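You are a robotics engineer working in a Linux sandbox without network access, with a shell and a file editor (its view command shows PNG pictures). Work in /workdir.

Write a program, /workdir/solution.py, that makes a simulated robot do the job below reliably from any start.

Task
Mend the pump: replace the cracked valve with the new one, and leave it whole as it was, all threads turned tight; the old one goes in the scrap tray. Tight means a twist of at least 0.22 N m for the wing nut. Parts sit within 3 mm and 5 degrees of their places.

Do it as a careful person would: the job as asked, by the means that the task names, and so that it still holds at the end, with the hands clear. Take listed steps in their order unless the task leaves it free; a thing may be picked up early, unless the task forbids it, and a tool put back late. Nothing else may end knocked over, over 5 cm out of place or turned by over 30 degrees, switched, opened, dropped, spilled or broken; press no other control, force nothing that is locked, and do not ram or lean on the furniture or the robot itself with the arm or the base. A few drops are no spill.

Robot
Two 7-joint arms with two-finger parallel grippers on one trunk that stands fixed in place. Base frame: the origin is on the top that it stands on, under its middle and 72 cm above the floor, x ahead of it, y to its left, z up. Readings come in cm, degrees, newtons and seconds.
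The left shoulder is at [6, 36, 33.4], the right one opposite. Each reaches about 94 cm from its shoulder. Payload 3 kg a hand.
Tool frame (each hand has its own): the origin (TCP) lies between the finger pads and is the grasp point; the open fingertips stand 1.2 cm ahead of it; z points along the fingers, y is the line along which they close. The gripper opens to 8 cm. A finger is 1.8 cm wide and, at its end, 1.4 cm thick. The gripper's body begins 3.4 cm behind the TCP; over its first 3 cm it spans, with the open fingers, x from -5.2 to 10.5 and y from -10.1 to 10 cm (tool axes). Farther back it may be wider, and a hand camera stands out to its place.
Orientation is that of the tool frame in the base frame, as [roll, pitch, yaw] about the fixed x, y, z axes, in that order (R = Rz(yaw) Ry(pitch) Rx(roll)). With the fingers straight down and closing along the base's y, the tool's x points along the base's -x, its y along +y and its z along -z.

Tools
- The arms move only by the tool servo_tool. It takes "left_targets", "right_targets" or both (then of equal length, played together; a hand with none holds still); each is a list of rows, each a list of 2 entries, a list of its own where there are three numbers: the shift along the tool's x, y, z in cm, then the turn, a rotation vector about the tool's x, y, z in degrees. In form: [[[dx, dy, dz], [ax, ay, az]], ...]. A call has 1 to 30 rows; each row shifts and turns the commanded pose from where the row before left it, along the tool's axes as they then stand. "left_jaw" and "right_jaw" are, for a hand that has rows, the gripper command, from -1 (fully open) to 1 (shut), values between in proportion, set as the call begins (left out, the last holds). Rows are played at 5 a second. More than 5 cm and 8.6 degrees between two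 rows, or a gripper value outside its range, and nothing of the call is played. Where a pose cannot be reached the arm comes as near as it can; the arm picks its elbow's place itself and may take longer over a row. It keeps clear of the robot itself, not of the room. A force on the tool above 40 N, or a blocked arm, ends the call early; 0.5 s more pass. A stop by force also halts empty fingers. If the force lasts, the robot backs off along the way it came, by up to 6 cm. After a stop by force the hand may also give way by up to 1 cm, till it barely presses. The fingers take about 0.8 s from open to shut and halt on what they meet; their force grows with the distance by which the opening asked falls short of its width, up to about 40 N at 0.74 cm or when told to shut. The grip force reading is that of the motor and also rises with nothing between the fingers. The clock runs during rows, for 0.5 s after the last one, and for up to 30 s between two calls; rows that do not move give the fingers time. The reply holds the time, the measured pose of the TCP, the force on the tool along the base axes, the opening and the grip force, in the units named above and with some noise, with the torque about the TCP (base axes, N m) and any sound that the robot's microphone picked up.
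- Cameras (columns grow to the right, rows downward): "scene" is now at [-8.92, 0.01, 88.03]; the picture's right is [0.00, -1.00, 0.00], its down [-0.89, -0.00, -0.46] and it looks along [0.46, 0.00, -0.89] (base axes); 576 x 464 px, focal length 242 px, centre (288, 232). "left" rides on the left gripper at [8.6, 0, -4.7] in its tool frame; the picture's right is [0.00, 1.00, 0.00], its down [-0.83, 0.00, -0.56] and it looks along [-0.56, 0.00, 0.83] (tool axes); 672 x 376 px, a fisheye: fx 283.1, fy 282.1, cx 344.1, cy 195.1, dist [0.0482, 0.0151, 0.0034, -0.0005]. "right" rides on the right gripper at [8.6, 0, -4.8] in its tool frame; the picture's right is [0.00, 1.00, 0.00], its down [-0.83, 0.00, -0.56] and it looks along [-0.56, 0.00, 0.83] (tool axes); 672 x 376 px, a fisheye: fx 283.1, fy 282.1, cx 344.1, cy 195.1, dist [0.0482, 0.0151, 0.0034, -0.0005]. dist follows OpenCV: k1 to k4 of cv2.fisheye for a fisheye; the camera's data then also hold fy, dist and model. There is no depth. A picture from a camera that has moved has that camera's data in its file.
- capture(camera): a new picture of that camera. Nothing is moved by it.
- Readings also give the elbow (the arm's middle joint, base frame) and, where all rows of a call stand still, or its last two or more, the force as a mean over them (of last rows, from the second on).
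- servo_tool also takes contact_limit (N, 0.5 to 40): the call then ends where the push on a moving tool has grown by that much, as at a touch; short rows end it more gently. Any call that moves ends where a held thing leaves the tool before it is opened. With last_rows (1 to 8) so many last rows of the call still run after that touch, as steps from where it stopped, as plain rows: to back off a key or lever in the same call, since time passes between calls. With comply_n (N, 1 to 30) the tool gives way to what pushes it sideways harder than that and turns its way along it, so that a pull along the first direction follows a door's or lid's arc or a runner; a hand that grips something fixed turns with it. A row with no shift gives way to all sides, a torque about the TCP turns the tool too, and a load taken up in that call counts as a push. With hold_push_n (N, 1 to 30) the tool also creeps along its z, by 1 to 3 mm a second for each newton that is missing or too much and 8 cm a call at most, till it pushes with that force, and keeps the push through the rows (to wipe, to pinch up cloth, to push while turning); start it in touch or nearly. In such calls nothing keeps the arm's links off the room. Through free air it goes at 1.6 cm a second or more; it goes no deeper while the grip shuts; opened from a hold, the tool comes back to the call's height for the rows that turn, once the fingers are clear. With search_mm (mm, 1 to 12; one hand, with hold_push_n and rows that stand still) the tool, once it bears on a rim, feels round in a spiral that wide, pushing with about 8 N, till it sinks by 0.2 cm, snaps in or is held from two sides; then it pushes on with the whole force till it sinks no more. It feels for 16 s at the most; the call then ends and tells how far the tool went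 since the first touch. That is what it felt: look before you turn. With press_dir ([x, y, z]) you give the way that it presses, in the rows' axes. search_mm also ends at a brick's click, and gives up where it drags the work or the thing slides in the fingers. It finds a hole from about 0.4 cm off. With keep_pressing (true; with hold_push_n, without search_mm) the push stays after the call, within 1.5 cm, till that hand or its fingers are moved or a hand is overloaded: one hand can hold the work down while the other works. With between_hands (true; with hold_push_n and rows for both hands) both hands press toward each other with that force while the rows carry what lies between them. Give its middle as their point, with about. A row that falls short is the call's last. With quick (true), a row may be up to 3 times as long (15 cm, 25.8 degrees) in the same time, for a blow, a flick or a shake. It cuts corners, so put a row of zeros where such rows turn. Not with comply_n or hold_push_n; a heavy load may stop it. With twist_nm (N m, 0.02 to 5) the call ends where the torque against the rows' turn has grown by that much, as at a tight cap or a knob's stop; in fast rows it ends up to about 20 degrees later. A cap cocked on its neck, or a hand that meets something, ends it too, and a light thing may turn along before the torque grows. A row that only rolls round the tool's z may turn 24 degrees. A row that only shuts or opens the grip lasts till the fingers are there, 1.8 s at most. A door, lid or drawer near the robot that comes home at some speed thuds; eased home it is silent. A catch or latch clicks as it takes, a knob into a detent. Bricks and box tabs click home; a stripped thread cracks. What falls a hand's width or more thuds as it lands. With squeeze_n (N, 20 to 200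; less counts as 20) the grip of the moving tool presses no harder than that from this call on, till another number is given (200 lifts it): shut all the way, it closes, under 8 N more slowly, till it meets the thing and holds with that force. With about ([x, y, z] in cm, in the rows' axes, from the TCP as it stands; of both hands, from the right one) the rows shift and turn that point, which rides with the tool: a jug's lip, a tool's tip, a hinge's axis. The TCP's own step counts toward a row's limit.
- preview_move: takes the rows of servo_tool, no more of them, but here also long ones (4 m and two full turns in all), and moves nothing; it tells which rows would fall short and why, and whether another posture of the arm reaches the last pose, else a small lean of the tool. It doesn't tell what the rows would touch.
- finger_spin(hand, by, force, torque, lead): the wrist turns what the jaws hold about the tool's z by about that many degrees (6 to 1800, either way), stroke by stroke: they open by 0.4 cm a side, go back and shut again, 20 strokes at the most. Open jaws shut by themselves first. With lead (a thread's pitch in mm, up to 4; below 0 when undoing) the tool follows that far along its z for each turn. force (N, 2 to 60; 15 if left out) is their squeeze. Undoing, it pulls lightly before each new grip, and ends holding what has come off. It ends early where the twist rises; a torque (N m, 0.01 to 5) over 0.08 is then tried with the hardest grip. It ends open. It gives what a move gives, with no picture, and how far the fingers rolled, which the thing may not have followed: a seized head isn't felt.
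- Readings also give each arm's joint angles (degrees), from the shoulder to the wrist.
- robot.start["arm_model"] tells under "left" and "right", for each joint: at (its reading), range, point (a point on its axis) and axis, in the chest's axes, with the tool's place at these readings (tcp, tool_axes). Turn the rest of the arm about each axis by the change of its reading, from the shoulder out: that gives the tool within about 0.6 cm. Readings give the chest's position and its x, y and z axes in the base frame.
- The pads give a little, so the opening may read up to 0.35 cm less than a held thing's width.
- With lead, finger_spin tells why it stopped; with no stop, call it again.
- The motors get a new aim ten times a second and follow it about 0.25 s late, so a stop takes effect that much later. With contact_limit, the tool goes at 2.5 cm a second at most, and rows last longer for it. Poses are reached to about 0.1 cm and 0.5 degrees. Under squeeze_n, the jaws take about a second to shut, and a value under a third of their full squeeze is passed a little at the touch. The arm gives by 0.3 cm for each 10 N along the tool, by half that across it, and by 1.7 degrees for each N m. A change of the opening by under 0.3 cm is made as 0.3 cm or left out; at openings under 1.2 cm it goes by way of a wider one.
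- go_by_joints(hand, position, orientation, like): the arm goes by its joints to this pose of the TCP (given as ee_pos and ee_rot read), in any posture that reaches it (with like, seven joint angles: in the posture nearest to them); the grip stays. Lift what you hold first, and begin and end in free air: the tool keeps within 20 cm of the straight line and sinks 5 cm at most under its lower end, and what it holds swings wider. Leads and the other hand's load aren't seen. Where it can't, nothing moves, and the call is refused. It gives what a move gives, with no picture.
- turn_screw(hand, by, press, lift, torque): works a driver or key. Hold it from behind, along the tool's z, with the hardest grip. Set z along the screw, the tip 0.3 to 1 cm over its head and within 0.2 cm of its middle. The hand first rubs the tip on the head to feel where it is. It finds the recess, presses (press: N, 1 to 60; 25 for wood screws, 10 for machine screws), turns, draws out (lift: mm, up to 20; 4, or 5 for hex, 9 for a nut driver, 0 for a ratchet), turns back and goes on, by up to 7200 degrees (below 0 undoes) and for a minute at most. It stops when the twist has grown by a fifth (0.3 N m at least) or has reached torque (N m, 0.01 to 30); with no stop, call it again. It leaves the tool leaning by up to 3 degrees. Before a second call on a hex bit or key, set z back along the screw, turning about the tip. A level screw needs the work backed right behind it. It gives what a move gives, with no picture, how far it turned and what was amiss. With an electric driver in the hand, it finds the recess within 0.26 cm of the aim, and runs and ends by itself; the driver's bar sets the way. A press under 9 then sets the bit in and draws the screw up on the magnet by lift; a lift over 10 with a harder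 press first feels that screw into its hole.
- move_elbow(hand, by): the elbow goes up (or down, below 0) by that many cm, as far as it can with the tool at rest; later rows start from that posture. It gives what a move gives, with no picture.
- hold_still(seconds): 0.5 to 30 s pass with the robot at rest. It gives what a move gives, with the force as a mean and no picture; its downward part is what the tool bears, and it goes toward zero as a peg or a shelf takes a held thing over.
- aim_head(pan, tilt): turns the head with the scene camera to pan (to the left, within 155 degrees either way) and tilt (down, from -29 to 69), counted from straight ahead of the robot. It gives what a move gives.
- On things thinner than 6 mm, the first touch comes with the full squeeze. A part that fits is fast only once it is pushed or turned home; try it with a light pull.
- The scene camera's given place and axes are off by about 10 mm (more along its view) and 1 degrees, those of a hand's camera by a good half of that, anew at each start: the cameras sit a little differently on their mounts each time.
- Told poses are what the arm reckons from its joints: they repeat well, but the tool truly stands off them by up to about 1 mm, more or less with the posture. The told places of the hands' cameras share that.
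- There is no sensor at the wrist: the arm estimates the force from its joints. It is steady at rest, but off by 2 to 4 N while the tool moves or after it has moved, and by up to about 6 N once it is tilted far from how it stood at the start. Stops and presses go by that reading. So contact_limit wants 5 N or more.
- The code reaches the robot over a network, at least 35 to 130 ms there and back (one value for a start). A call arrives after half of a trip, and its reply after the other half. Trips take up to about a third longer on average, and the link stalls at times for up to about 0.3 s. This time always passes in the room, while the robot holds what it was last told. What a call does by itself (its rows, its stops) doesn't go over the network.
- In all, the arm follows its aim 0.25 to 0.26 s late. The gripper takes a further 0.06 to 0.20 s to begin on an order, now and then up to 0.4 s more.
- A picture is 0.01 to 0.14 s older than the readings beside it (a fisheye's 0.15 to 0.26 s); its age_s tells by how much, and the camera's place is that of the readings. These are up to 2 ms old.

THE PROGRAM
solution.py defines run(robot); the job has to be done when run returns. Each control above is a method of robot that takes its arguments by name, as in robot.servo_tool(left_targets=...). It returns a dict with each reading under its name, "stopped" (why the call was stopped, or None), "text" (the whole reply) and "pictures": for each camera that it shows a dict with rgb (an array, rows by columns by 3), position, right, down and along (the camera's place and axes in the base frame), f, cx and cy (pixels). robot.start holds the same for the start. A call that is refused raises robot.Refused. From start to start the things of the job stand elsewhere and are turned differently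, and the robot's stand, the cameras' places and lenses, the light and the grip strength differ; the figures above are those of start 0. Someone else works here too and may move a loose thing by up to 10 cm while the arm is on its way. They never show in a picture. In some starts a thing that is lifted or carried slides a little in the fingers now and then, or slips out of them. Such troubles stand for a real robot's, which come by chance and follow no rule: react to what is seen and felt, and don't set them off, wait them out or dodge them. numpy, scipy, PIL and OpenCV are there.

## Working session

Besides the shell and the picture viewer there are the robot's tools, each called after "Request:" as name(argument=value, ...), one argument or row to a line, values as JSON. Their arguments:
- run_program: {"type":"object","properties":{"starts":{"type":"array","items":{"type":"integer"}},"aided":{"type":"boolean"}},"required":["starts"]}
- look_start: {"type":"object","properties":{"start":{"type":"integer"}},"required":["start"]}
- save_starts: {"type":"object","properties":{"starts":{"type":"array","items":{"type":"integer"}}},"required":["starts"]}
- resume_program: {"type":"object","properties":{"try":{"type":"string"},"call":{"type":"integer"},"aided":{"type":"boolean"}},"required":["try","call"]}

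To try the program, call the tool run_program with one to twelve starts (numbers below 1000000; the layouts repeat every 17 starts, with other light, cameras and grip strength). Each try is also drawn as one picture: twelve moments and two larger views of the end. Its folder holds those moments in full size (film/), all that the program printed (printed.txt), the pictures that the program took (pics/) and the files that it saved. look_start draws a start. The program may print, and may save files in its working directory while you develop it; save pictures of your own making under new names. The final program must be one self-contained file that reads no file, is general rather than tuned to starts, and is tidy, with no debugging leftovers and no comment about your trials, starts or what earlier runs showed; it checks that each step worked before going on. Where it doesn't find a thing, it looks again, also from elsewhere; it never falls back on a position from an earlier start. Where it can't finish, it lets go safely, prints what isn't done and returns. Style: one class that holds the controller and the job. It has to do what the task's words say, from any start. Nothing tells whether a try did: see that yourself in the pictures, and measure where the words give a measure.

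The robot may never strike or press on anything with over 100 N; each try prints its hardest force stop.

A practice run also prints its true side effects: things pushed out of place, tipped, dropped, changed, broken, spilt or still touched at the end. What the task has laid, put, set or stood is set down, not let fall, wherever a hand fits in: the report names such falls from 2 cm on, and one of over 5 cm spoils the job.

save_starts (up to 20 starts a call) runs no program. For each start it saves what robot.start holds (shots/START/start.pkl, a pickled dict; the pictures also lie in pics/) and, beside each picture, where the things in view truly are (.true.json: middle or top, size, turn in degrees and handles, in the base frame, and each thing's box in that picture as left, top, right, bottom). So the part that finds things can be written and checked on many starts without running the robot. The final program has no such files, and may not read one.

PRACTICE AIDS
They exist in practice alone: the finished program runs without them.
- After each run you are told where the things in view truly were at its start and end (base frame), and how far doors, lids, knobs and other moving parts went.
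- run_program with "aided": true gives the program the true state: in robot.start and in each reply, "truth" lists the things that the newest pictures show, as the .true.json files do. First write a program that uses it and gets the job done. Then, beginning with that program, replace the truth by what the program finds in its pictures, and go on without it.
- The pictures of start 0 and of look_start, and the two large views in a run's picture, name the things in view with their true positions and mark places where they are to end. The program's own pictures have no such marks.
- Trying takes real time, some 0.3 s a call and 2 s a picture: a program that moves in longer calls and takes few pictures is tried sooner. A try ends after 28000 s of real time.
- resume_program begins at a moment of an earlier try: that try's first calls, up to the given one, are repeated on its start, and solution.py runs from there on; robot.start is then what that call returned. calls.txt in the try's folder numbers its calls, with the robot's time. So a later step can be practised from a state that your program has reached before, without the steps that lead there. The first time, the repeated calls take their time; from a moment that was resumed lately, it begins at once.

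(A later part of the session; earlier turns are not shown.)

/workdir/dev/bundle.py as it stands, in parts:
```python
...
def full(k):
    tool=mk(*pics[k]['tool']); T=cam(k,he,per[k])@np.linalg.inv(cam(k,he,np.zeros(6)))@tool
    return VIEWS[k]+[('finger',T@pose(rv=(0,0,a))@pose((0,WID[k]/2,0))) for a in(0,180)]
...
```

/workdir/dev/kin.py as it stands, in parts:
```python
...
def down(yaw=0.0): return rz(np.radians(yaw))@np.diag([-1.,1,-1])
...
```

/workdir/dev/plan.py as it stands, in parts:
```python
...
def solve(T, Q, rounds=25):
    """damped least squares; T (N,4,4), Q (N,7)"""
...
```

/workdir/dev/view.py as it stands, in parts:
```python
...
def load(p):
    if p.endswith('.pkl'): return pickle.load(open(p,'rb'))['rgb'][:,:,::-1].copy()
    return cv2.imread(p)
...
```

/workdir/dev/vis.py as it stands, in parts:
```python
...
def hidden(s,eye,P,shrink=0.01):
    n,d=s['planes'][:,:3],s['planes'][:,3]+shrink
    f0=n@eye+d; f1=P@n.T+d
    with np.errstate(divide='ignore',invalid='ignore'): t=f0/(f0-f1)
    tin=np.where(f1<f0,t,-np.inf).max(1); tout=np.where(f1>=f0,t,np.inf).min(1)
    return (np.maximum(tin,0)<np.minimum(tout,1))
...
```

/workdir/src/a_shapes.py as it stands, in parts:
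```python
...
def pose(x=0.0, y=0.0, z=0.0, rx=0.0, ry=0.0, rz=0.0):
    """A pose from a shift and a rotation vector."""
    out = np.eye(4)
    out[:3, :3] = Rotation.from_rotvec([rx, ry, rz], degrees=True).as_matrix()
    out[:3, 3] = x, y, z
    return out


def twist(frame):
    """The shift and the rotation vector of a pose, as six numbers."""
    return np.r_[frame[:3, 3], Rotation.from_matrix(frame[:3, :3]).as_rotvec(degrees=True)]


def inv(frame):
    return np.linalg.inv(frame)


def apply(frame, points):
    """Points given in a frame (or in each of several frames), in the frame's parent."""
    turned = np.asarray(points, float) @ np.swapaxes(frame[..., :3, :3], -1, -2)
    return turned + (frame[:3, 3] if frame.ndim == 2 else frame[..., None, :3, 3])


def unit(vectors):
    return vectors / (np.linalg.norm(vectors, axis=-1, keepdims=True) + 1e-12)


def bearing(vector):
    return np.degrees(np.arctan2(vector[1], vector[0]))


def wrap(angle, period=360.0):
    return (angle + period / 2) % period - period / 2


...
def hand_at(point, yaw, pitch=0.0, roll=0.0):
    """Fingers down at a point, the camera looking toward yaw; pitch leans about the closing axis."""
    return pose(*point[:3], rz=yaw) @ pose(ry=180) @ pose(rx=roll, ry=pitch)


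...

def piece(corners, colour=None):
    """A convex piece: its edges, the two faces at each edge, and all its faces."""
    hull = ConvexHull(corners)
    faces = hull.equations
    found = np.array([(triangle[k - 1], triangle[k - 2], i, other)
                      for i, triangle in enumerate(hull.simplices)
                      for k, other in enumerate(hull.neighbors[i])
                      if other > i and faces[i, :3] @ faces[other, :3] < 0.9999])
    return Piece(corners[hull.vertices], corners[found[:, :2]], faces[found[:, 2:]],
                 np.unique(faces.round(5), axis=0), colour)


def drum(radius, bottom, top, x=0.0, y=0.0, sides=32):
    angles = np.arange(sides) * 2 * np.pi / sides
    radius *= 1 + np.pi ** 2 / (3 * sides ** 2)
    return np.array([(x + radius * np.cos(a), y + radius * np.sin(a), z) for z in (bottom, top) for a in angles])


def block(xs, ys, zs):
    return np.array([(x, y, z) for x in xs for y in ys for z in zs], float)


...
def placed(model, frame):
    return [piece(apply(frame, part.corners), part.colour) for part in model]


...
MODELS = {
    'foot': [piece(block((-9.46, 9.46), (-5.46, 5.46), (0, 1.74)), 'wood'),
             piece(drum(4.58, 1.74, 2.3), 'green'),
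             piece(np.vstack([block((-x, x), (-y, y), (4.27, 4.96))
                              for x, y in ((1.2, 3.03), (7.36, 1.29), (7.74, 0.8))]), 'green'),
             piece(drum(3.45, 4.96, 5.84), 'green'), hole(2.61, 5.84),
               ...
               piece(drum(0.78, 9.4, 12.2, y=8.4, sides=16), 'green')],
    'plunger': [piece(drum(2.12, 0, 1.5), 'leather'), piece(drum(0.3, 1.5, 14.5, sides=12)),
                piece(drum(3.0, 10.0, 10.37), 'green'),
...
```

View /tmp/a.png

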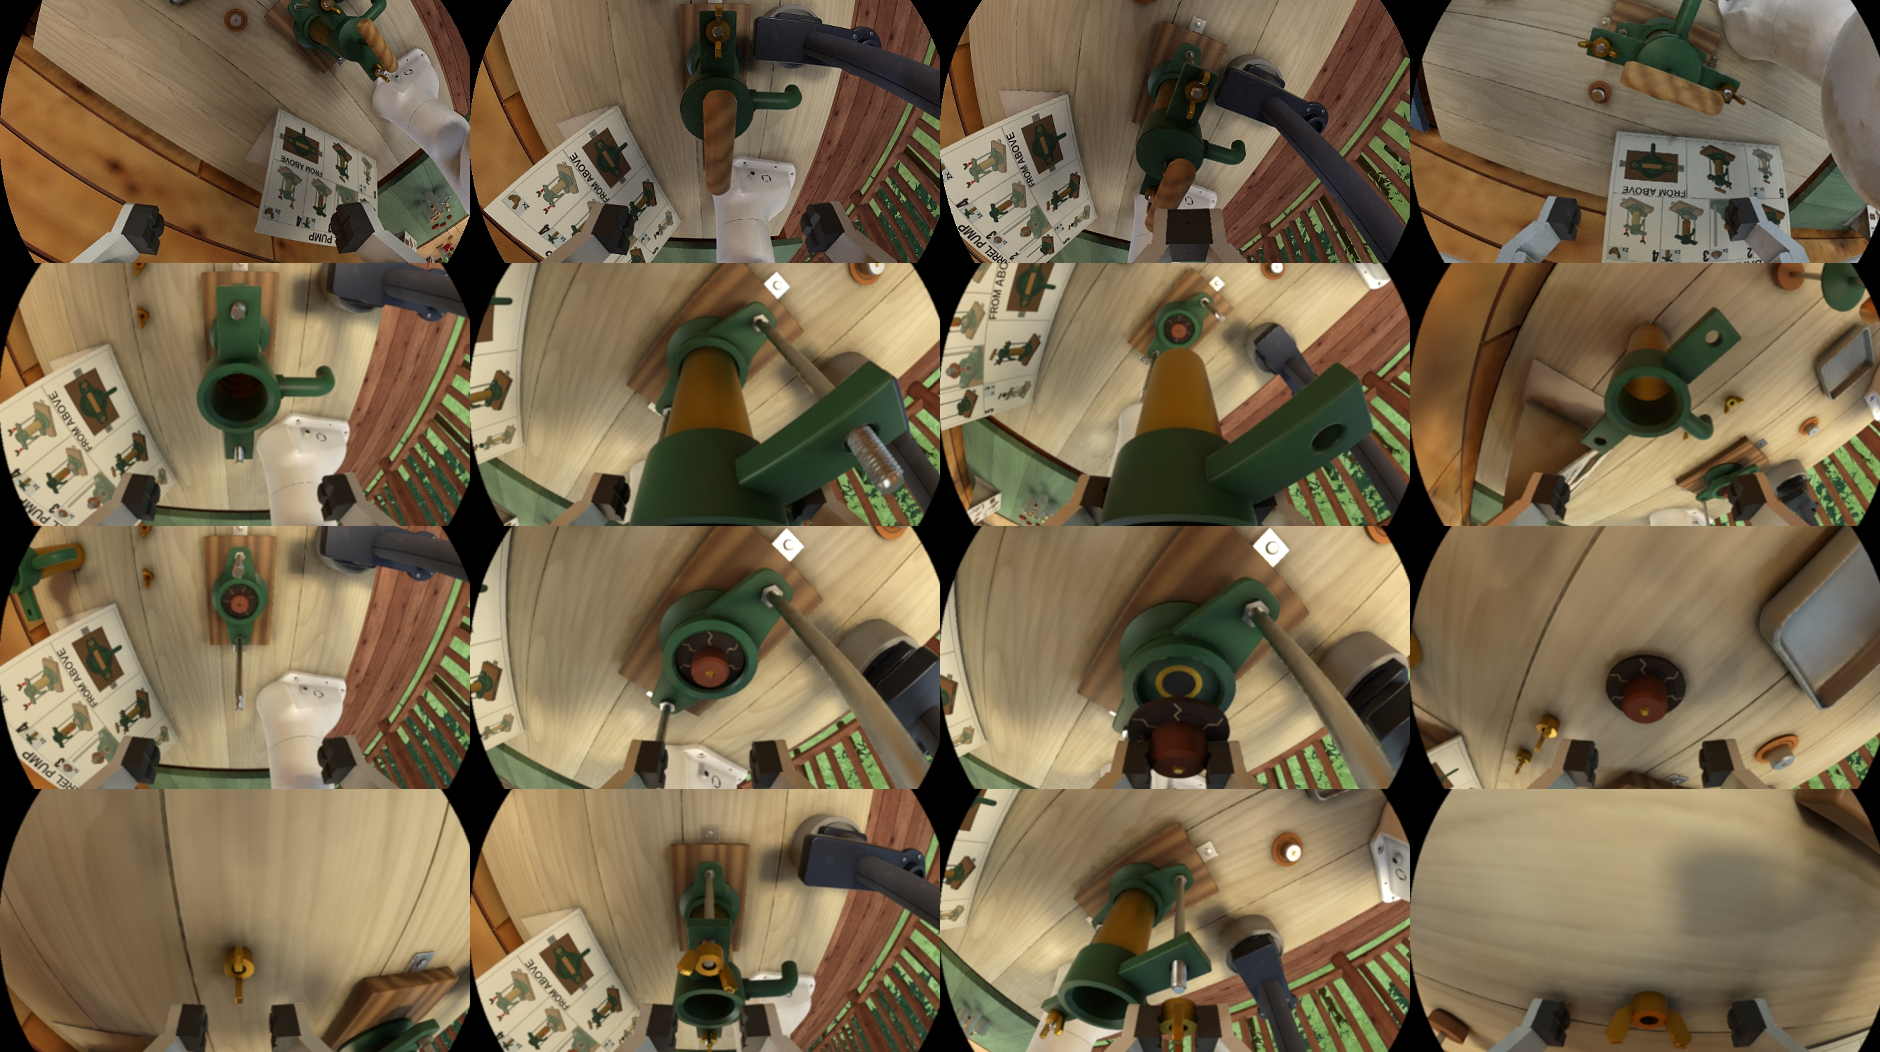

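```bash
cd /workdir; cat > src/b_vision.py <<'E'

# ----------------------------------------------------------------------------------------- vision

View = namedtuple('View', 'lens camera image colours hidden')
Outline = namedtuple('Outline', 'points outward colours')

# log(R/G), log(G/B) and log(G), each less that of the table top: means and spreads
COLOURS = {
    'table': ((0.0, 0.0, -0.15), (0.05, 0.08, 0.4)),
    'green': ((-0.45, 0.1, -1.2), (0.2, 0.25, 0.6)),
    'wood': ((0.19, 0.22, -0.6), (0.07, 0.12, 0.5)),
    'brass': ((0.15, 0.75, -0.8), (0.13, 0.3, 0.7)),
    'orange': ((0.38, 0.35, -0.7), (0.11, 0.2, 0.5)),
    'rust': ((0.5, 0.1, -1.4), (0.15, 0.17, 0.5)),
    'rubber': ((0.05, -0.1, -1.8), (0.15, 0.2, 0.45)),
    'steel': ((-0.07, -0.17, -0.6), (0.08, 0.12, 0.5)),
    'paper': ((-0.09, -0.14, 0.1), (0.05, 0.08, 0.3)),
}


def tints(image):
    logs = np.log(image + 6)
    return np.stack([logs[..., 0] - logs[..., 1], logs[..., 1] - logs[..., 2], logs[..., 1]], -1)


def colour_chances(image, table):
    """For each colour, a picture of how likely each pixel is to have it."""
    seen = tints(cv2.GaussianBlur(image, (0, 0), 0.7)) - table
    fits = np.array([np.exp(-0.5 * (((seen - mean) / spread) ** 2).sum(-1)) for mean, spread in COLOURS.values()])
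    return dict(zip(COLOURS, (fits / (fits.sum(0) + 0.02)).astype(np.float32)))


def project(lens, points):
    """Pixels of points in the camera's frame, and whether they are in the picture."""
    across = np.hypot(points[..., 0], points[..., 1]) + 1e-9
    angle = np.arctan2(across, points[..., 2])
    if 'dist' in lens:
        scale = angle * np.polyval([*lens['dist'][::-1], 1], angle.clip(max=1.5) ** 2) / across
    else:
        scale = np.tan(angle.clip(max=1.4)) / across
    pixels = points[..., :2] * scale[..., None] * (lens['f'], lens.get('fy', lens['f'])) + (lens['cx'], lens['cy'])
    size = np.array(lens['rgb'].shape[1::-1])
    return pixels, (angle < 1.03) & ((pixels > 3) & (pixels < size - 4)).all(-1)


def shadow_mask(lens, camera, clouds):
    """The pixels behind convex things, each given by its corners."""
    mask = np.zeros(lens['rgb'].shape[:2], np.uint8)
    for cloud in clouds:
        points = apply(inv(camera), cloud)
        if (points[:, 2] > 0).mean() > 0.5:
            cv2.fillConvexPoly(mask, cv2.convexHull(project(lens, points)[0].round().astype(np.int32)), 1)
    return cv2.dilate(mask, np.ones((3, 3), np.uint8)) > 0


def in_sight(view, points):
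    """Row and column of points in the base frame, and whether nothing known hides them."""
    pixels, seen = project(view.lens, apply(inv(view.camera), points))
    cells = tuple(np.moveaxis((pixels * seen[..., None]).round().astype(int), -1, 0)[::-1])
    return cells, seen & ~view.hidden[cells]


def depths(model, eye, points):
    """Where the rays from the eye enter each piece: 1 is at the point, infinity a miss."""
    out = []
    for part in model:
        normals, offsets = part.planes[:, :3], part.planes[:, 3] + 0.02
        rate = (points - eye) @ normals.T
        cross = -(normals @ eye + offsets) / (rate + 1e-12)
        enter, leave = np.where(rate < 0, cross, 0).max(1), np.where(rate < 0, np.inf, cross).min(1)
        out.append(np.where(enter < leave, enter, np.inf))
    return np.array(out)


def outline(model, frame, view, spacing):
    """Points on the model's visible edges, so many pixels apart, each with a one pixel step off its piece."""
    eye = (inv(frame) @ view.camera)[:, 3]
    edges, owners = [], []
    for index, part in enumerate(model):
        facing = part.sides @ eye > 0
        crease = (part.sides[:, 0, :3] * part.sides[:, 1, :3]).sum(1) < 0.7
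        edges.append(part.edges[(facing.sum(1) == 1) | (facing.all(1) & crease)])
        owners += [index] * len(edges[-1])
    edges, eye = np.concatenate(edges), eye[:3]
    rays = unit(edges - eye)
    run = np.r_[0, np.cumsum(np.linalg.norm(rays[:, 1] - rays[:, 0], axis=1)) * view.lens['f'] / spacing]
    at = np.interp(np.arange(0.5, run[-1]), run, np.arange(len(run)))
    first, last = np.moveaxis(edges[at.astype(int)], 1, 0)
    owners = np.array(owners)[at.astype(int)]
    points = first + (last - first) * (at % 1)[:, None]
    outward = unit(np.cross(points - eye, last - first))
    middles = np.array([part.corners.mean(0) for part in model])[owners]
    outward *= (np.sign(((points - middles) * outward).sum(1)) * np.linalg.norm(points - eye, axis=1))[:, None]
    seen = depths(model, eye, points).min(0) > 1
    colours = np.array([part.colour for part in model])[owners]
    return Outline(points[seen], outward[seen] / view.lens['f'], colours[seen])


def colour_probes(model, frame, view, gap):
    """Pairs of points, gap pixels within and without the model's coloured patches, and each patch's colour."""
    line = outline(model, frame, view, 1.5 * gap)
    pairs = line.points + np.array([-gap, gap])[:, None, None] * line.outward
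    eye = (inv(frame) @ view.camera)[:3, 3]
    names = np.array([part.colour for part in model] + [''])
    within, without = (names[np.r_[depths(model, eye, side), np.full((1, len(side)), 9)].argmin(0)] for side in pairs)
    useful = (within == line.colours) & (without != line.colours) & (line.colours != '')
    return apply(frame, pairs[:, useful]), line.colours[useful]


def search(model, guesses, shifts, step, view):
    """Tries each guessed pose at all shifts; the one whose coloured patches fit best, and its score up to 1."""
    distance = np.linalg.norm(guesses[0][:3, 3] - view.camera[:3, 3])
    gap = max(1.3, step * view.lens['f'] / distance)
    names = sorted({part.colour for part in model} - {''})
    chances = np.array([cv2.GaussianBlur(view.colours[name], (0, 0), gap / 2.5) for name in names])

    def scores(pairs, colours, moves):
        cells, seen = in_sight(view, pairs + moves[:, None, None])
        found, seen = chances[(np.searchsorted(names, colours), *cells)], seen.all(1)
        return ((found[:, 0] - found[:, 1]) * seen).sum(1) / np.maximum(seen.sum(1), 0.4 * len(colours) + 2)

    best = []
    for guess in guesses:
        pairs, colours = colour_probes(model, guess, view, gap)
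        few = slice(0, None, len(colours) // 24 + 1)
        likely = shifts[np.argsort(-scores(pairs[:, few], colours[few], shifts))[:100]]
        score = scores(pairs, colours, likely)
        best.append((pose(*likely[score.argmax()]) @ guess, score.max()))
    return max(best, key=lambda found: found[1])


def nearest_edges(image, pixels, normals, reach):
    """How far along its normal each pixel is from an edge in the picture, and that edge's contrast."""
    steps = np.arange(-reach - 1.5, reach + 1.6, 0.5)
    profile = 0
    for aside in (-1.2, 0, 1.2):
        start = pixels + aside * normals[:, ::-1] * (1, -1)
        grid = (start[:, None] + steps[:, None] * normals[:, None]).astype(np.float32)
        profile = profile + cv2.remap(image, grid, None, cv2.INTER_CUBIC, borderMode=cv2.BORDER_REPLICATE) / 3
    slope = np.linalg.norm(profile[:, 4:] - profile[:, :-4], axis=2)
    contrast = (slope / (np.linalg.norm(profile[:, 4:] + profile[:, :-4], axis=2) / 2 + 30))[:, 1:-1]
    before, here, after, steps = slope[:, :-2], slope[:, 1:-1], slope[:, 2:], steps[3:-3]
    contrast = contrast * ((here >= before) & (here > after))
    best = np.arange(len(here)), (contrast.clip(max=0.3) * np.exp(-0.5 * (steps / (0.6 * reach)) ** 2)).argmax(1)
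    bend = np.minimum(before[best] - 2 * here[best] + after[best], -1e-6)
    return steps[best[1]] + 0.25 * ((before[best] - after[best]) / bend).clip(-1, 1), contrast[best]


def nudged(frame, change):
    """The frame shifted, and turned about its own origin, along the base axes."""
    return pose(*(frame[:3, 3] + change[:3]), *change[3:]) @ pose(*-frame[:3, 3]) @ frame


def fit(model, frame, views, slack, camera_slack=(1e-6,) * 6, reaches=(5, 4, 3, 3, 2, 2)):
    """Fits the model's edges to the pictures. The slacks say how far the pose, and the camera on its mount,
    may be off. Gives the pose, the camera's change and the share of edges that were found."""
    prior = np.diag(1 / np.r_[slack, camera_slack] ** 2)
    change = np.zeros(12)
    for reach in reaches:
        normal, pull, found = prior.copy(), -prior @ change, [False]
        now = nudged(frame, change[:6])
        for view in views:
            line = outline(model, now, view, 3.0)
            seen = in_sight(view, apply(now, line.points))[1]
            if not seen.any():
                continue
            to_camera = inv(view.camera @ pose(*change[6:]))
            points, outward = apply(now, line.points[seen]), line.outward[seen] @ now[:3, :3].T
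            local = apply(to_camera, points)
            pixels = project(view.lens, local)[0]
            along = unit(np.cross(local, outward @ to_camera[:3, :3].T))
            normals = unit(project(view.lens, local + 0.01 * along)[0] - pixels)[:, ::-1] * (1, -1)
            offsets, contrast = nearest_edges(view.image, pixels, normals, reach)
            rate = np.stack([((project(view.lens, local + 1e-4 * axis)[0] - pixels) * normals).sum(1) / 1e-4
                             for axis in np.eye(3)], 1)
            in_base = rate @ to_camera[:3, :3]
            slopes = np.c_[in_base, np.radians(np.cross(points - now[:3, 3], in_base)),
                           -rate, -np.radians(np.cross(local, rate))]
            scale = max(0.6, reach / 3)
            weights = ((contrast - 0.03) / 0.15).clip(0, 1) / (1 + (offsets / scale) ** 2) ** 2 / (3 * scale ** 2)
            normal += slopes.T @ (slopes * weights[:, None])
            pull += slopes.T @ (weights * offsets)
            found += list((np.abs(offsets) < 1.2) & (contrast > 0.05))
        change += np.linalg.solve(normal, pull)
    return nudged(frame, change[:6]), change[6:], np.mean(found)
E
sed -i "s/def piece(corners, colour=None)/def piece(corners, colour='')/; s/piece(drum(2.12, 0, 1.5), 'leather')/piece(drum(2.12, 0, 1.5), 'orange')/" src/a_shapes.py
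cat > dev/lib.py <<'E'
import pickle,json,sys,glob,time
exec(''.join(open(f'/workdir/src/{n}.py').read() for n in ('a_shapes','b_vision')))
np.set_printoptions(precision=2,suppress=True,linewidth=200)
def L(p): return pickle.load(open(p,'rb'))
def told(p):
    T=np.eye(4); T[:3,:3]=Rotation.from_matrix(np.column_stack([p['right'],p['down'],p['along']])).as_matrix(); T[:3,3]=p['position']; return T
def grid(*spans):
    return np.stack(np.meshgrid(*spans,indexing='ij'),-1).reshape(-1,len(spans))
def mkview(p,mount=np.eye(4),clouds=(),table=None):
    im=cv2.GaussianBlur(p['rgb'].astype(np.float32),(0,0),0.6); C=told(p)@mount
    v=View(p,C,im,None,shadow_mask(p,C,clouds))
    if table is None:
        cells,seen=in_sight(v,grid(np.arange(0,46,1.),np.arange(-40,20,1.),[0]))
        table=np.median(tints(im[cells][seen]),0)
    return v._replace(colours=colour_chances(im,table)),table
def draw(v,items,s=2,col=(255,0,255)):
    im=cv2.resize(v.lens['rgb'][:,:,::-1],None,fx=s,fy=s,interpolation=cv2.INTER_CUBIC)
    for model,T in items:
        ln=outline(model,T,v,3/s*1.5); P=apply(T,ln.points); px,_=project(v.lens,apply(inv(v.camera),P))
        for u in px[in_sight(v,P)[1]]: cv2.circle(im,tuple(np.round(((u+.5)*s-.5)*16).astype(int)),10,col,-1,cv2.LINE_AA,4)
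    return im
PAL={'table':(180,200,200),'green':(0,200,0),'wood':(30,80,140),'brass':(0,230,255),'orange':(0,120,255),'rust':(0,0,200),'rubber':(120,0,120),'steel':(255,120,0),'paper':(255,255,255)}
def classes(v): return sum(v.colours[k][...,None]*np.array(c) for k,c in PAL.items() if k in v.colours).astype(np.uint8)
def montage(ims,cols,out='/tmp/a.png'):
    H=max(i.shape[0] for i in ims); W=max(i.shape[1] for i in ims); M=np.zeros((H*((len(ims)+cols-1)//cols),W*cols,3),np.uint8)
    for k,i in enumerate(ims): M[H*(k//cols):H*(k//cols)+i.shape[0],W*(k%cols):W*(k%cols)+i.shape[1]]=i
    cv2.imwrite(out,M)
def things(i):
    d={}
    for t in json.load(open(f'/workdir/shots/{i}/pics/000_scene.true.json'))['things']: d.setdefault(t['name'],t)
    return d
PUMP=MODELS['foot']+placed(MODELS['barrel'],pose(z=5.4))+placed(MODELS['plunger'],pose(z=9.9))
E
cat > /tmp/t.py <<'E'
exec(open('/workdir/dev/lib.py').read())
ims=[]
for i in (0,1,4,7,12,13,14,15):
    v,t=mkview(L(f'/workdir/shots/{i}/start.pkl')['pictures']['scene']); ims.append(cv2.resize(classes(v)[130:400,60:500],None,fx=1.1,fy=1.1))
for f in '008_start4/c2 008_start12/c1 008_start1/c2 008_start14/c2 010_start0/b0 010_start0/b6 010_start0/s6 010_start0/n0c'.split():
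    v,t=mkview(L(f'/workdir/runs/{f}.pkl')); ims.append(cv2.resize(classes(v),None,fx=.72,fy=.72)); print(t)
montage(ims,4)
E
python /tmp/t.py
```

```text
[0.17 0.26 4.55]
[0.08 0.16 4.76]
[0.17 0.23 4.74]
[0.19 0.29 4.81]
[0.15 0.32 4.79]
[0.13 0.31 4.8 ]
[0.14 0.28 4.77]
[0.15 0.32 4.89]
```

View /tmp/a.png

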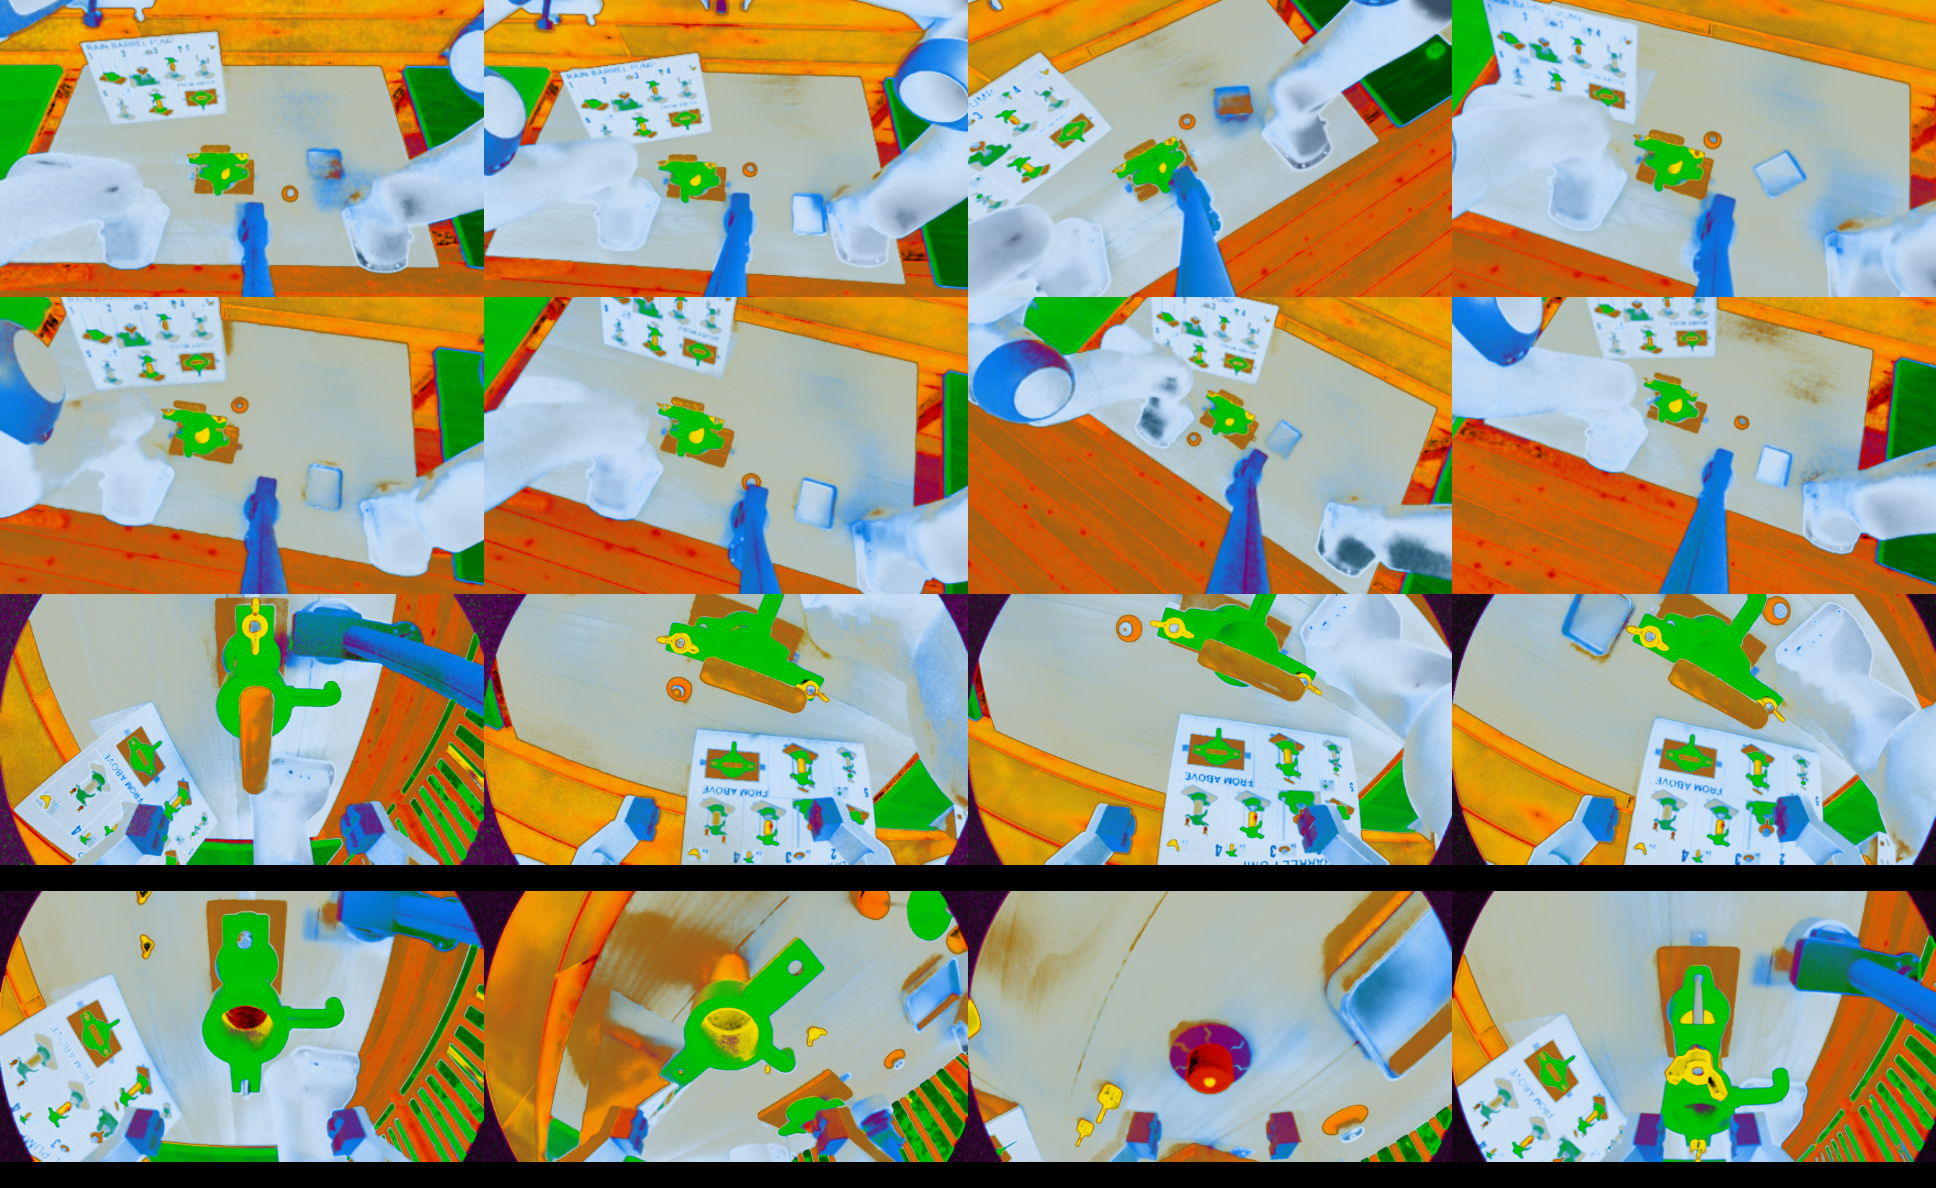

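```bash
cd /workdir; python - <<'E'
import re
s=open('src/b_vision.py').read()
s=s.replace("""    'table': ((0.0, 0.0, -0.15), (0.05, 0.08, 0.4)),""","""    'table': ((-0.02, -0.05, -0.25), (0.07, 0.13, 0.5)),""")
s=s.replace("""    'steel': ((-0.07, -0.17, -0.6), (0.08, 0.12, 0.5)),
    'paper': ((-0.09, -0.14, 0.1), (0.05, 0.08, 0.3)),
""","")
s=s.replace('''    """For each colour, a picture of how likely each pixel is to have it."""
    seen = tints(cv2.GaussianBlur(image, (0, 0), 0.7)) - table
    fits = np.array([np.exp(-0.5 * (((seen - mean) / spread) ** 2).sum(-1)) for mean, spread in COLOURS.values()])
    return dict(zip(COLOURS, (fits / (fits.sum(0) + 0.02)).astype(np.float32)))
''','''    """For each colour, a picture of how likely each pixel is to have it.
    Steel and paper only show by being darker, and bluer, than what is around them."""
    seen = tints(cv2.GaussianBlur(image, (0, 0), 0.6)) - table
    fits = np.array([np.exp(-0.5 * (((seen - mean) / spread) ** 2).sum(-1)) for mean, spread in COLOURS.values()])
    return dict(zip(COLOURS, fits / (fits.sum(0) + 0.02)), steel=-4 * seen[..., 2], paper=-6 * seen[..., :2].sum(-1))
''')
s=s.replace("return ((found[:, 0] - found[:, 1]) * seen).sum(1)","return ((found[:, 0] - found[:, 1]).clip(-1, 1) * seen).sum(1)")
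open('src/b_vision.py','w').write(s)
E
cat > src/c_arm.py <<'E'

# -------------------------------------------------------------------------------------------- arm

SHOULDER = np.array([6.0, -36.0, 0.0])
LINKS = ((0, 33.4, 0), (0, 0, -90), (0, 31.6, 90), (8.25, 0, 90), (-8.25, 38.4, -90), (0, 0, 90), (8.8, 0, 90))
JOINT_SIGN, JOINT_ZERO = np.array([1, 1, 1, -1, 1, -1, 1]), np.array([0, 0, 0, 0, 0, 180, 45])
FLANGE = pose(z=20.7, rz=135)
MIRROR = np.diag([1.0, -1.0, 1.0, 1.0])
# The arm's hull as rows of balls: link (8 is the hand), first centre, last centre, radius, number
HULL = (
    (0, (0, 0, 3), (0, 0, 12), 6.6, 3), (0, (-9, -3, 3), (-9, 3, 3), 6.4, 2), (0, (-5, -3, 3), (-5, 3, 3), 6.4, 2),
    (1, (0, 0, -19), (0, 0, -13), 5.6, 2), (1, (0, -1.8, -9.7), (0, -7.4, 0), 5.6, 4),
    (1, (0, -3, 0), (0, -1, -5), 5.6, 2), (2, (0, 0, 7.4), (0, -13, 0), 5.6, 5), (2, (0, 0, 3), (0, -5, 1), 5.6, 2),
    (2, (0, -16, 0), (0, -19, 0), 5.6, 2), (3, (0, 0, -10), (8.25, 5.6, 0), 5.6, 5),
    (3, (8.25, 2, 0), (4, 1, -5), 5.6, 2), (4, (0, 0, 5.6), (-8.25, 10, 0), 5.6, 5), (4, (0, 0, 2), (-4, 5, 1), 5.6, 2),
    (5, (0, 0, -26), (0, 0, -22), 5.6, 2), (5, (0, 3, -18), (0, 3, -18), 5.4, 1),
    (5, (0, 6.5, -14), (0, 9, -5), 3.8, 4), (5, (0, 5.5, 0), (0, 8, 0), 5.2, 2), (6, (0, 0, 0), (8.8, 0, 0), 5.1, 4),
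    (6, (8.8, 3.9, 0), (8.8, 3.9, 0), 4.8, 1), (7, (0, 0, 4), (0, 0, 7.5), 4.6, 2),
    (7, (3.3, 3.3, 8.3), (5.5, 5.5, 8.5), 2.5, 2), (8, (0, -7.7, -5.9), (0, 7.7, -5.9), 2.7, 9),
    (8, (0, -7.5, -8.2), (0, 7.5, -8.2), 3.1, 7), (8, (-3.9, 0, -5.2), (-3.9, 0, -7), 2.4, 2),
    (8, (9.2, 0, -5.8), (9.2, 0, -5.8), 2.3, 1), (8, (3.5, 0, -8.7), (7, 0, -6.9), 1.0, 4))
BALL_LINK = np.concatenate([[link] * count for link, *_, count in HULL])
BALL_CENTRE = np.concatenate([np.linspace(first, last, count) for _, first, last, _, count in HULL])
BALL_RADIUS = np.concatenate([[radius] * count for *_, radius, count in HULL])
BALL_CORNERS = unit(np.array([v for v in block(*[(-1, 0, 1)] * 3) if v.any()])) * 1.1
MAST = [drum(5, 0, 6.5), drum(4, 6, 9), block((-9.5, 7.6), (-2.6, 2.6), (8.3, 11.3)),
        apply(pose(-1, 0, 11, ry=-11.5), drum(1.8, 0, 66, sides=12))]


def link_frames(joints):
    """The frames of the right arm's foot, seven links and tool, for any array of joint readings."""
    angles = np.radians(np.asarray(joints, float) * JOINT_SIGN + JOINT_ZERO)
    frames = [np.broadcast_to(pose(*SHOULDER), (*angles.shape[:-1], 4, 4))]
    for (across, along, bend), angle in zip(LINKS, np.moveaxis(angles, -1, 0)):
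        turn = np.zeros_like(frames[0]) + np.eye(4)
        turn[..., 0, 0] = turn[..., 1, 1] = np.cos(angle)
        turn[..., 0, 1], turn[..., 1, 0], turn[..., 2, 3] = -np.sin(angle), np.sin(angle), along
        frames.append(frames[-1] @ pose(x=across, rx=bend) @ turn)
    return np.stack([*frames, frames[-1] @ FLANGE], -3)


def ball_centres(frames):
    return apply(frames[..., BALL_LINK, :, :], BALL_CENTRE[:, None])[..., 0, :]


def follow(joints, targets, limits, rounds):
    """The joints with which each arm reaches its target by the least motion, and whether it does."""
    for _ in range(rounds):
        frames = link_frames(joints)
        tool, axes = frames[:, 8], frames[:, 1:8, :3, 2] * JOINT_SIGN[:, None]
        slopes = np.concatenate([np.cross(axes, tool[:, None, :3, 3] - frames[:, 1:8, :3, 3]) / 20, axes], 2)
        turn = Rotation.from_matrix(targets[:, :3, :3] @ np.swapaxes(tool[:, :3, :3], 1, 2))
        error = np.c_[(targets - tool)[:, :3, 3] / 20, turn.as_rotvec()]
        step = (slopes @ np.linalg.solve(np.swapaxes(slopes, 1, 2) @ slopes + 1e-3 * np.eye(6), error[..., None]))[..., 0]
        step *= 0.4 / np.abs(step).max(1, keepdims=True).clip(0.4)
        joints = (joints + np.degrees(step)).clip(limits[:, 0] + 3, limits[:, 1] - 3)
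    return joints, np.linalg.norm(error, axis=1) < 0.01


def heading(frame):
    """The yaw that hand_at would have been given for this pose of the hand."""
    return bearing(frame[:3, 1]) - 90


def rough_posture(frame, swing):
    """Joints near those that reach this pose with the elbow swung out by so much."""
    toward = bearing(apply(frame, (0, 0, -20)) - SHOULDER)
    return [toward - swing, 15, swing, 135, 0, 30, (toward - heading(frame) + 225) % 360 - 225]


def straight(start, end, step=4.0, turn=8.0):
    """The poses of a straight move, one for each row."""
    spin = twist(inv(start) @ end)[3:]
    count = max(np.linalg.norm((end - start)[:3, 3]) / step, np.linalg.norm(spin) / turn, 1)
    return [pose(*part * (end - start)[:3, 3]) @ start @ pose(0, 0, 0, *part * spin)
            for part in np.linspace(0, 1, int(np.ceil(count)) + 1)[1:]]


def swing_over(start, end, turn, height, bulge):
    """The poses of a move round the shoulder: up to a height, across and out by a bulge, and down.
    The hand's yaw changes by turn on the way across."""
    def numbers(frame, yaw):
        x, y, z = frame[:3, 3] - SHOULDER
        return np.r_[np.hypot(x, y), np.arctan2(y, x), z, yaw, twist(inv(hand_at((0, 0, 0), yaw)) @ frame)[3:]]

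    first, last = numbers(start, heading(start)), numbers(end, heading(start) + turn)
    first[2], last[2] = max(first[2], height), max(last[2], height)
    length = np.linalg.norm((last - first)[:3] * (1, max(first[0], last[0]) + bulge, 1)) + 2 * bulge
    path = [start]
    for part in np.linspace(0, 1, int(max(length / 4, (abs(turn) + np.linalg.norm((last - first)[4:])) / 8)) + 2):
        radius, angle, z, yaw, *lean = first + part * (last - first)
        radius += bulge * np.sin(np.pi * part)
        point = SHOULDER + (radius * np.cos(angle), radius * np.sin(angle), z)
        path += straight(path[-1], hand_at(point, yaw) @ pose(0, 0, 0, *lean), 4.9, 8.5)
    return path[1:] + straight(path[-1], end)


def skin(corners, spacing):
    """Points all over the surface of a convex thing."""
    points = []
    for triangle in corners[ConvexHull(corners).simplices]:
        count = int(np.linalg.norm(triangle - triangle[[1, 2, 0]], axis=1).max() / spacing) + 1
        shares = np.array([(i, j, count - i - j) for i in range(count + 1) for j in range(count + 1 - i)])
        points.append(shares @ triangle / count)
    points = np.concatenate(points)
    return points[np.unique((points / (0.6 * spacing)).round(), axis=0, return_index=True)[1]]
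E
sed -i "s/('a_shapes','b_vision')/('a_shapes','b_vision','c_arm')/" dev/lib.py
cat >> dev/lib.py <<'E'
def robot_clouds(st):
    out=list(MAST)
    for h,M in(('right',np.eye(4)),('left',MIRROR)):
        c=ball_centres(M@link_frames(st[h+'_joint angles'])); out+=[p+r*BALL_CORNERS for p,r,l in zip(c,BALL_RADIUS,BALL_LINK)]
    return out
def clouds(model,T): return [apply(T,p.corners) for p in model]
def spots(x0,x1,y0,y1,s): return grid(np.arange(x0,x1+.01,s),np.arange(y0,y1+.01,s),[0])
E
cat > /tmp/t.py <<'E'
exec(open('/workdir/dev/lib.py').read())
ims=[]
def find(model,v,centre,half,step,yaws,dyaw):
    T,s=search(model,[pose(*centre,rz=y) for y in yaws],spots(-half[0],half[0],-half[1],half[1],step),step,v)
    for k in (1,2):
        step/=2; dyaw/=2
        T,s=search(model,[T@pose(rz=y*dyaw) for y in ((-2,-1,0,1,2) if dyaw else (0,))],spots(-3*step,3*step,-3*step,3*step,step),step,v)
    return T,s
for i in range(17):
    st=L(f'/workdir/shots/{i}/start.pkl'); d=things(i); p=st['pictures']['scene']; cl=robot_clouds(st)
    v,t=mkview(p,clouds=cl); t0=time.time(); out=[]
    P,s=find(PUMP,v,(20,5,0),(24,30),1.2,range(0,360,20),20); out.append(f"pump {twist(P)[[0,1,5]]-[*d['pump plunger']['centre'][:2],90]} {s:.2f} {time.time()-t0:.1f}s")
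    cl+=clouds(PUMP,P); v=mkview(p,clouds=cl,table=t)[0]
    F,s=find(MODELS['leaflet'],v,(35,35,0),(30,35),2,range(0,180,12),12); out.append(f"leaf {twist(F)[[0,1,5]]-[*d['leaflet']['centre'][:2],d['leaflet']['yaw']+180]} {s:.2f} {time.time()-t0:.1f}s")
    cl+=clouds(MODELS['leaflet'],F); v=mkview(p,clouds=cl,table=t)[0]
    V,s=find(MODELS['new valve'],v,(20,0,0),(28,45),.6,[0],0); out.append(f"valve {twist(V)[[0,1]]-d['new valve']['centre'][:2]} {s:.2f}")
    Y,s=find(MODELS['tray'],v,(20,-10,0),(28,40),.7,range(0,180,12),12); e=twist(Y)[[0,1,5]]-[*d['scrap']['top'][:2],d['scrap']['yaw']]; e[2]=wrap(e[2],180); out.append(f"tray {e} {s:.2f} {time.time()-t0:.1f}s")
    print(i,' | '.join(out))
    v0=mkview(p,table=t)[0]; im=draw(v0,[(PUMP,P),(MODELS['leaflet'],F),(MODELS['new valve'],V),(MODELS['tray'],Y)],1)
    im[shadow_mask(p,v.camera,robot_clouds(st))]//=2; ims.append(im[80:400,90:480])
montage(ims[:15],5)
E
python /tmp/t.py
```

```text
0 pump [-3.9 -1.1 -0. ] 0.51 0.3s | leaf [ 2.2 -1.  -1. ] 0.72 0.5s | valve [-4.2  -1.35] 0.44 | tray [-4.3 -1.1 -1. ] 0.91 1.0s
1 pump [ 1.4 -0.7 -0. ] 0.50 0.3s | leaf [6.2 0.5 2. ] 0.76 0.5s | valve [ 1.75 -0.95] 0.42 | tray [ -4.13 -30.22  -3.  ] 1.00 1.1s
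2 pump [-1.   1.1 -0. ] 0.48 0.3s | leaf [  5.   15.5 -15. ] 0.52 0.5s | valve [-0.95  1.5 ] 0.44 | tray [-1.68 22.45  3.  ] 0.58 1.0s
3 pump [   0.5    0.5 -180. ] 0.42 0.3s | leaf [-10.6  17.2 -84. ] 0.59 0.5s | valve [0.7 0.3] 0.41 | tray [ -0.1  -9.4 -90. ] 0.64 1.0s
4 pump [  -8.5   -3.3 -230. ] 0.13 0.3s | leaf [4.7 0.  3. ] 0.70 0.5s | valve [-0.7  -1.55] 0.49 | tray [ -7.4   34.08 -59.  ] 0.78 1.0s
5 pump [-1.6 -1.6 -0. ] 0.52 0.3s | leaf [ 2.5 16.4  6. ] 0.53 0.5s | valve [-1.25 -2.  ] 0.54 | tray [-2.73 -8.52 -9.  ] 0.68 1.0s
6 pump [ 0.8 -0.1 -0. ] 0.53 0.3s | leaf [9.1 6.2 3. ] 0.62 0.5s | valve [ 1.3 -0.1] 0.36 | tray [ -4.3  -29.17   3.  ] 0.91 1.1s
7 pump [-0.1  1.1 -0. ] 0.52 0.3s | leaf [8.  8.3 2. ] 0.49 0.5s | valve [0.45 0.9 ] 0.56 | tray [-24.35  13.85 -55.  ] 0.62 1.0s
8 pump [ 0.5  0.5 -0. ] 0.54 0.3s | leaf [-28.1   7.1 -81. ] 0.59 0.5s | valve [ 1.15 -0.2 ] 0.45 | tray [ -5.35 -29.    87.  ] 1.00 1.0s
9 pump [-1.   0.2 -0. ] 0.54 0.3s | leaf [4.5 3.  3. ] 0.54 0.5s | valve [-0.85  0.4 ] 0.32 | tray [ -6.75 -28.3  -90.  ] 1.00 1.0s
10 pump [ 1.1  0.5 -0. ] 0.52 0.3s | leaf [6.8 6.1 0. ] 0.59 0.5s | valve [1.5  0.65] 0.44 | tray [ -7.8  -28.47   3.  ] 0.91 1.0s
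11 pump [-0.3  0.2 -0. ] 0.58 0.3s | leaf [ 5.8  2.4 -3. ] 0.49 0.5s | valve [0.35 0.3 ] 0.35 | tray [-0.9 -8.  81. ] 0.85 1.1s
12 pump [-0.  -0.3 -0. ] 0.53 0.4s | leaf [5.7 1.6 1. ] 0.72 0.5s | valve [ 0.05 -0.1 ] 0.55 | tray [ 16.77 -30.67   3.  ] 0.94 1.1s
13 pump [-0.3  1.2 -0. ] 0.49 0.3s | leaf [-22.5  21.1 -87. ] 0.74 0.5s | valve [-0.5  0.7] 0.42 | tray [ 16.6  -29.97   0.  ] 0.89 1.1s
14 pump [-0.7 -0.1 -0. ] 0.44 0.3s | leaf [3.7 2.  5. ] 0.79 0.5s | valve [-0.5  -0.35] 0.31 | tray [-18.45 -45.78 -85.  ] 0.93 1.1s
15 pump [-1.2 -0.  -0. ] 0.57 0.3s | leaf [4.6 1.4 2. ] 0.70 0.5s | valve [-1.2 -0.3] 0.43 | tray [ 14.5 -31.2   6. ] 1.00 1.1s
16 pump [ 1.4  1.1 -0. ] 0.50 0.3s | leaf [6.5 5.  2. ] 0.61 0.5s | valve [1.85 1.1 ] 0.37 | tray [ -7.8  -28.83   0.  ] 0.97 1.0s
```

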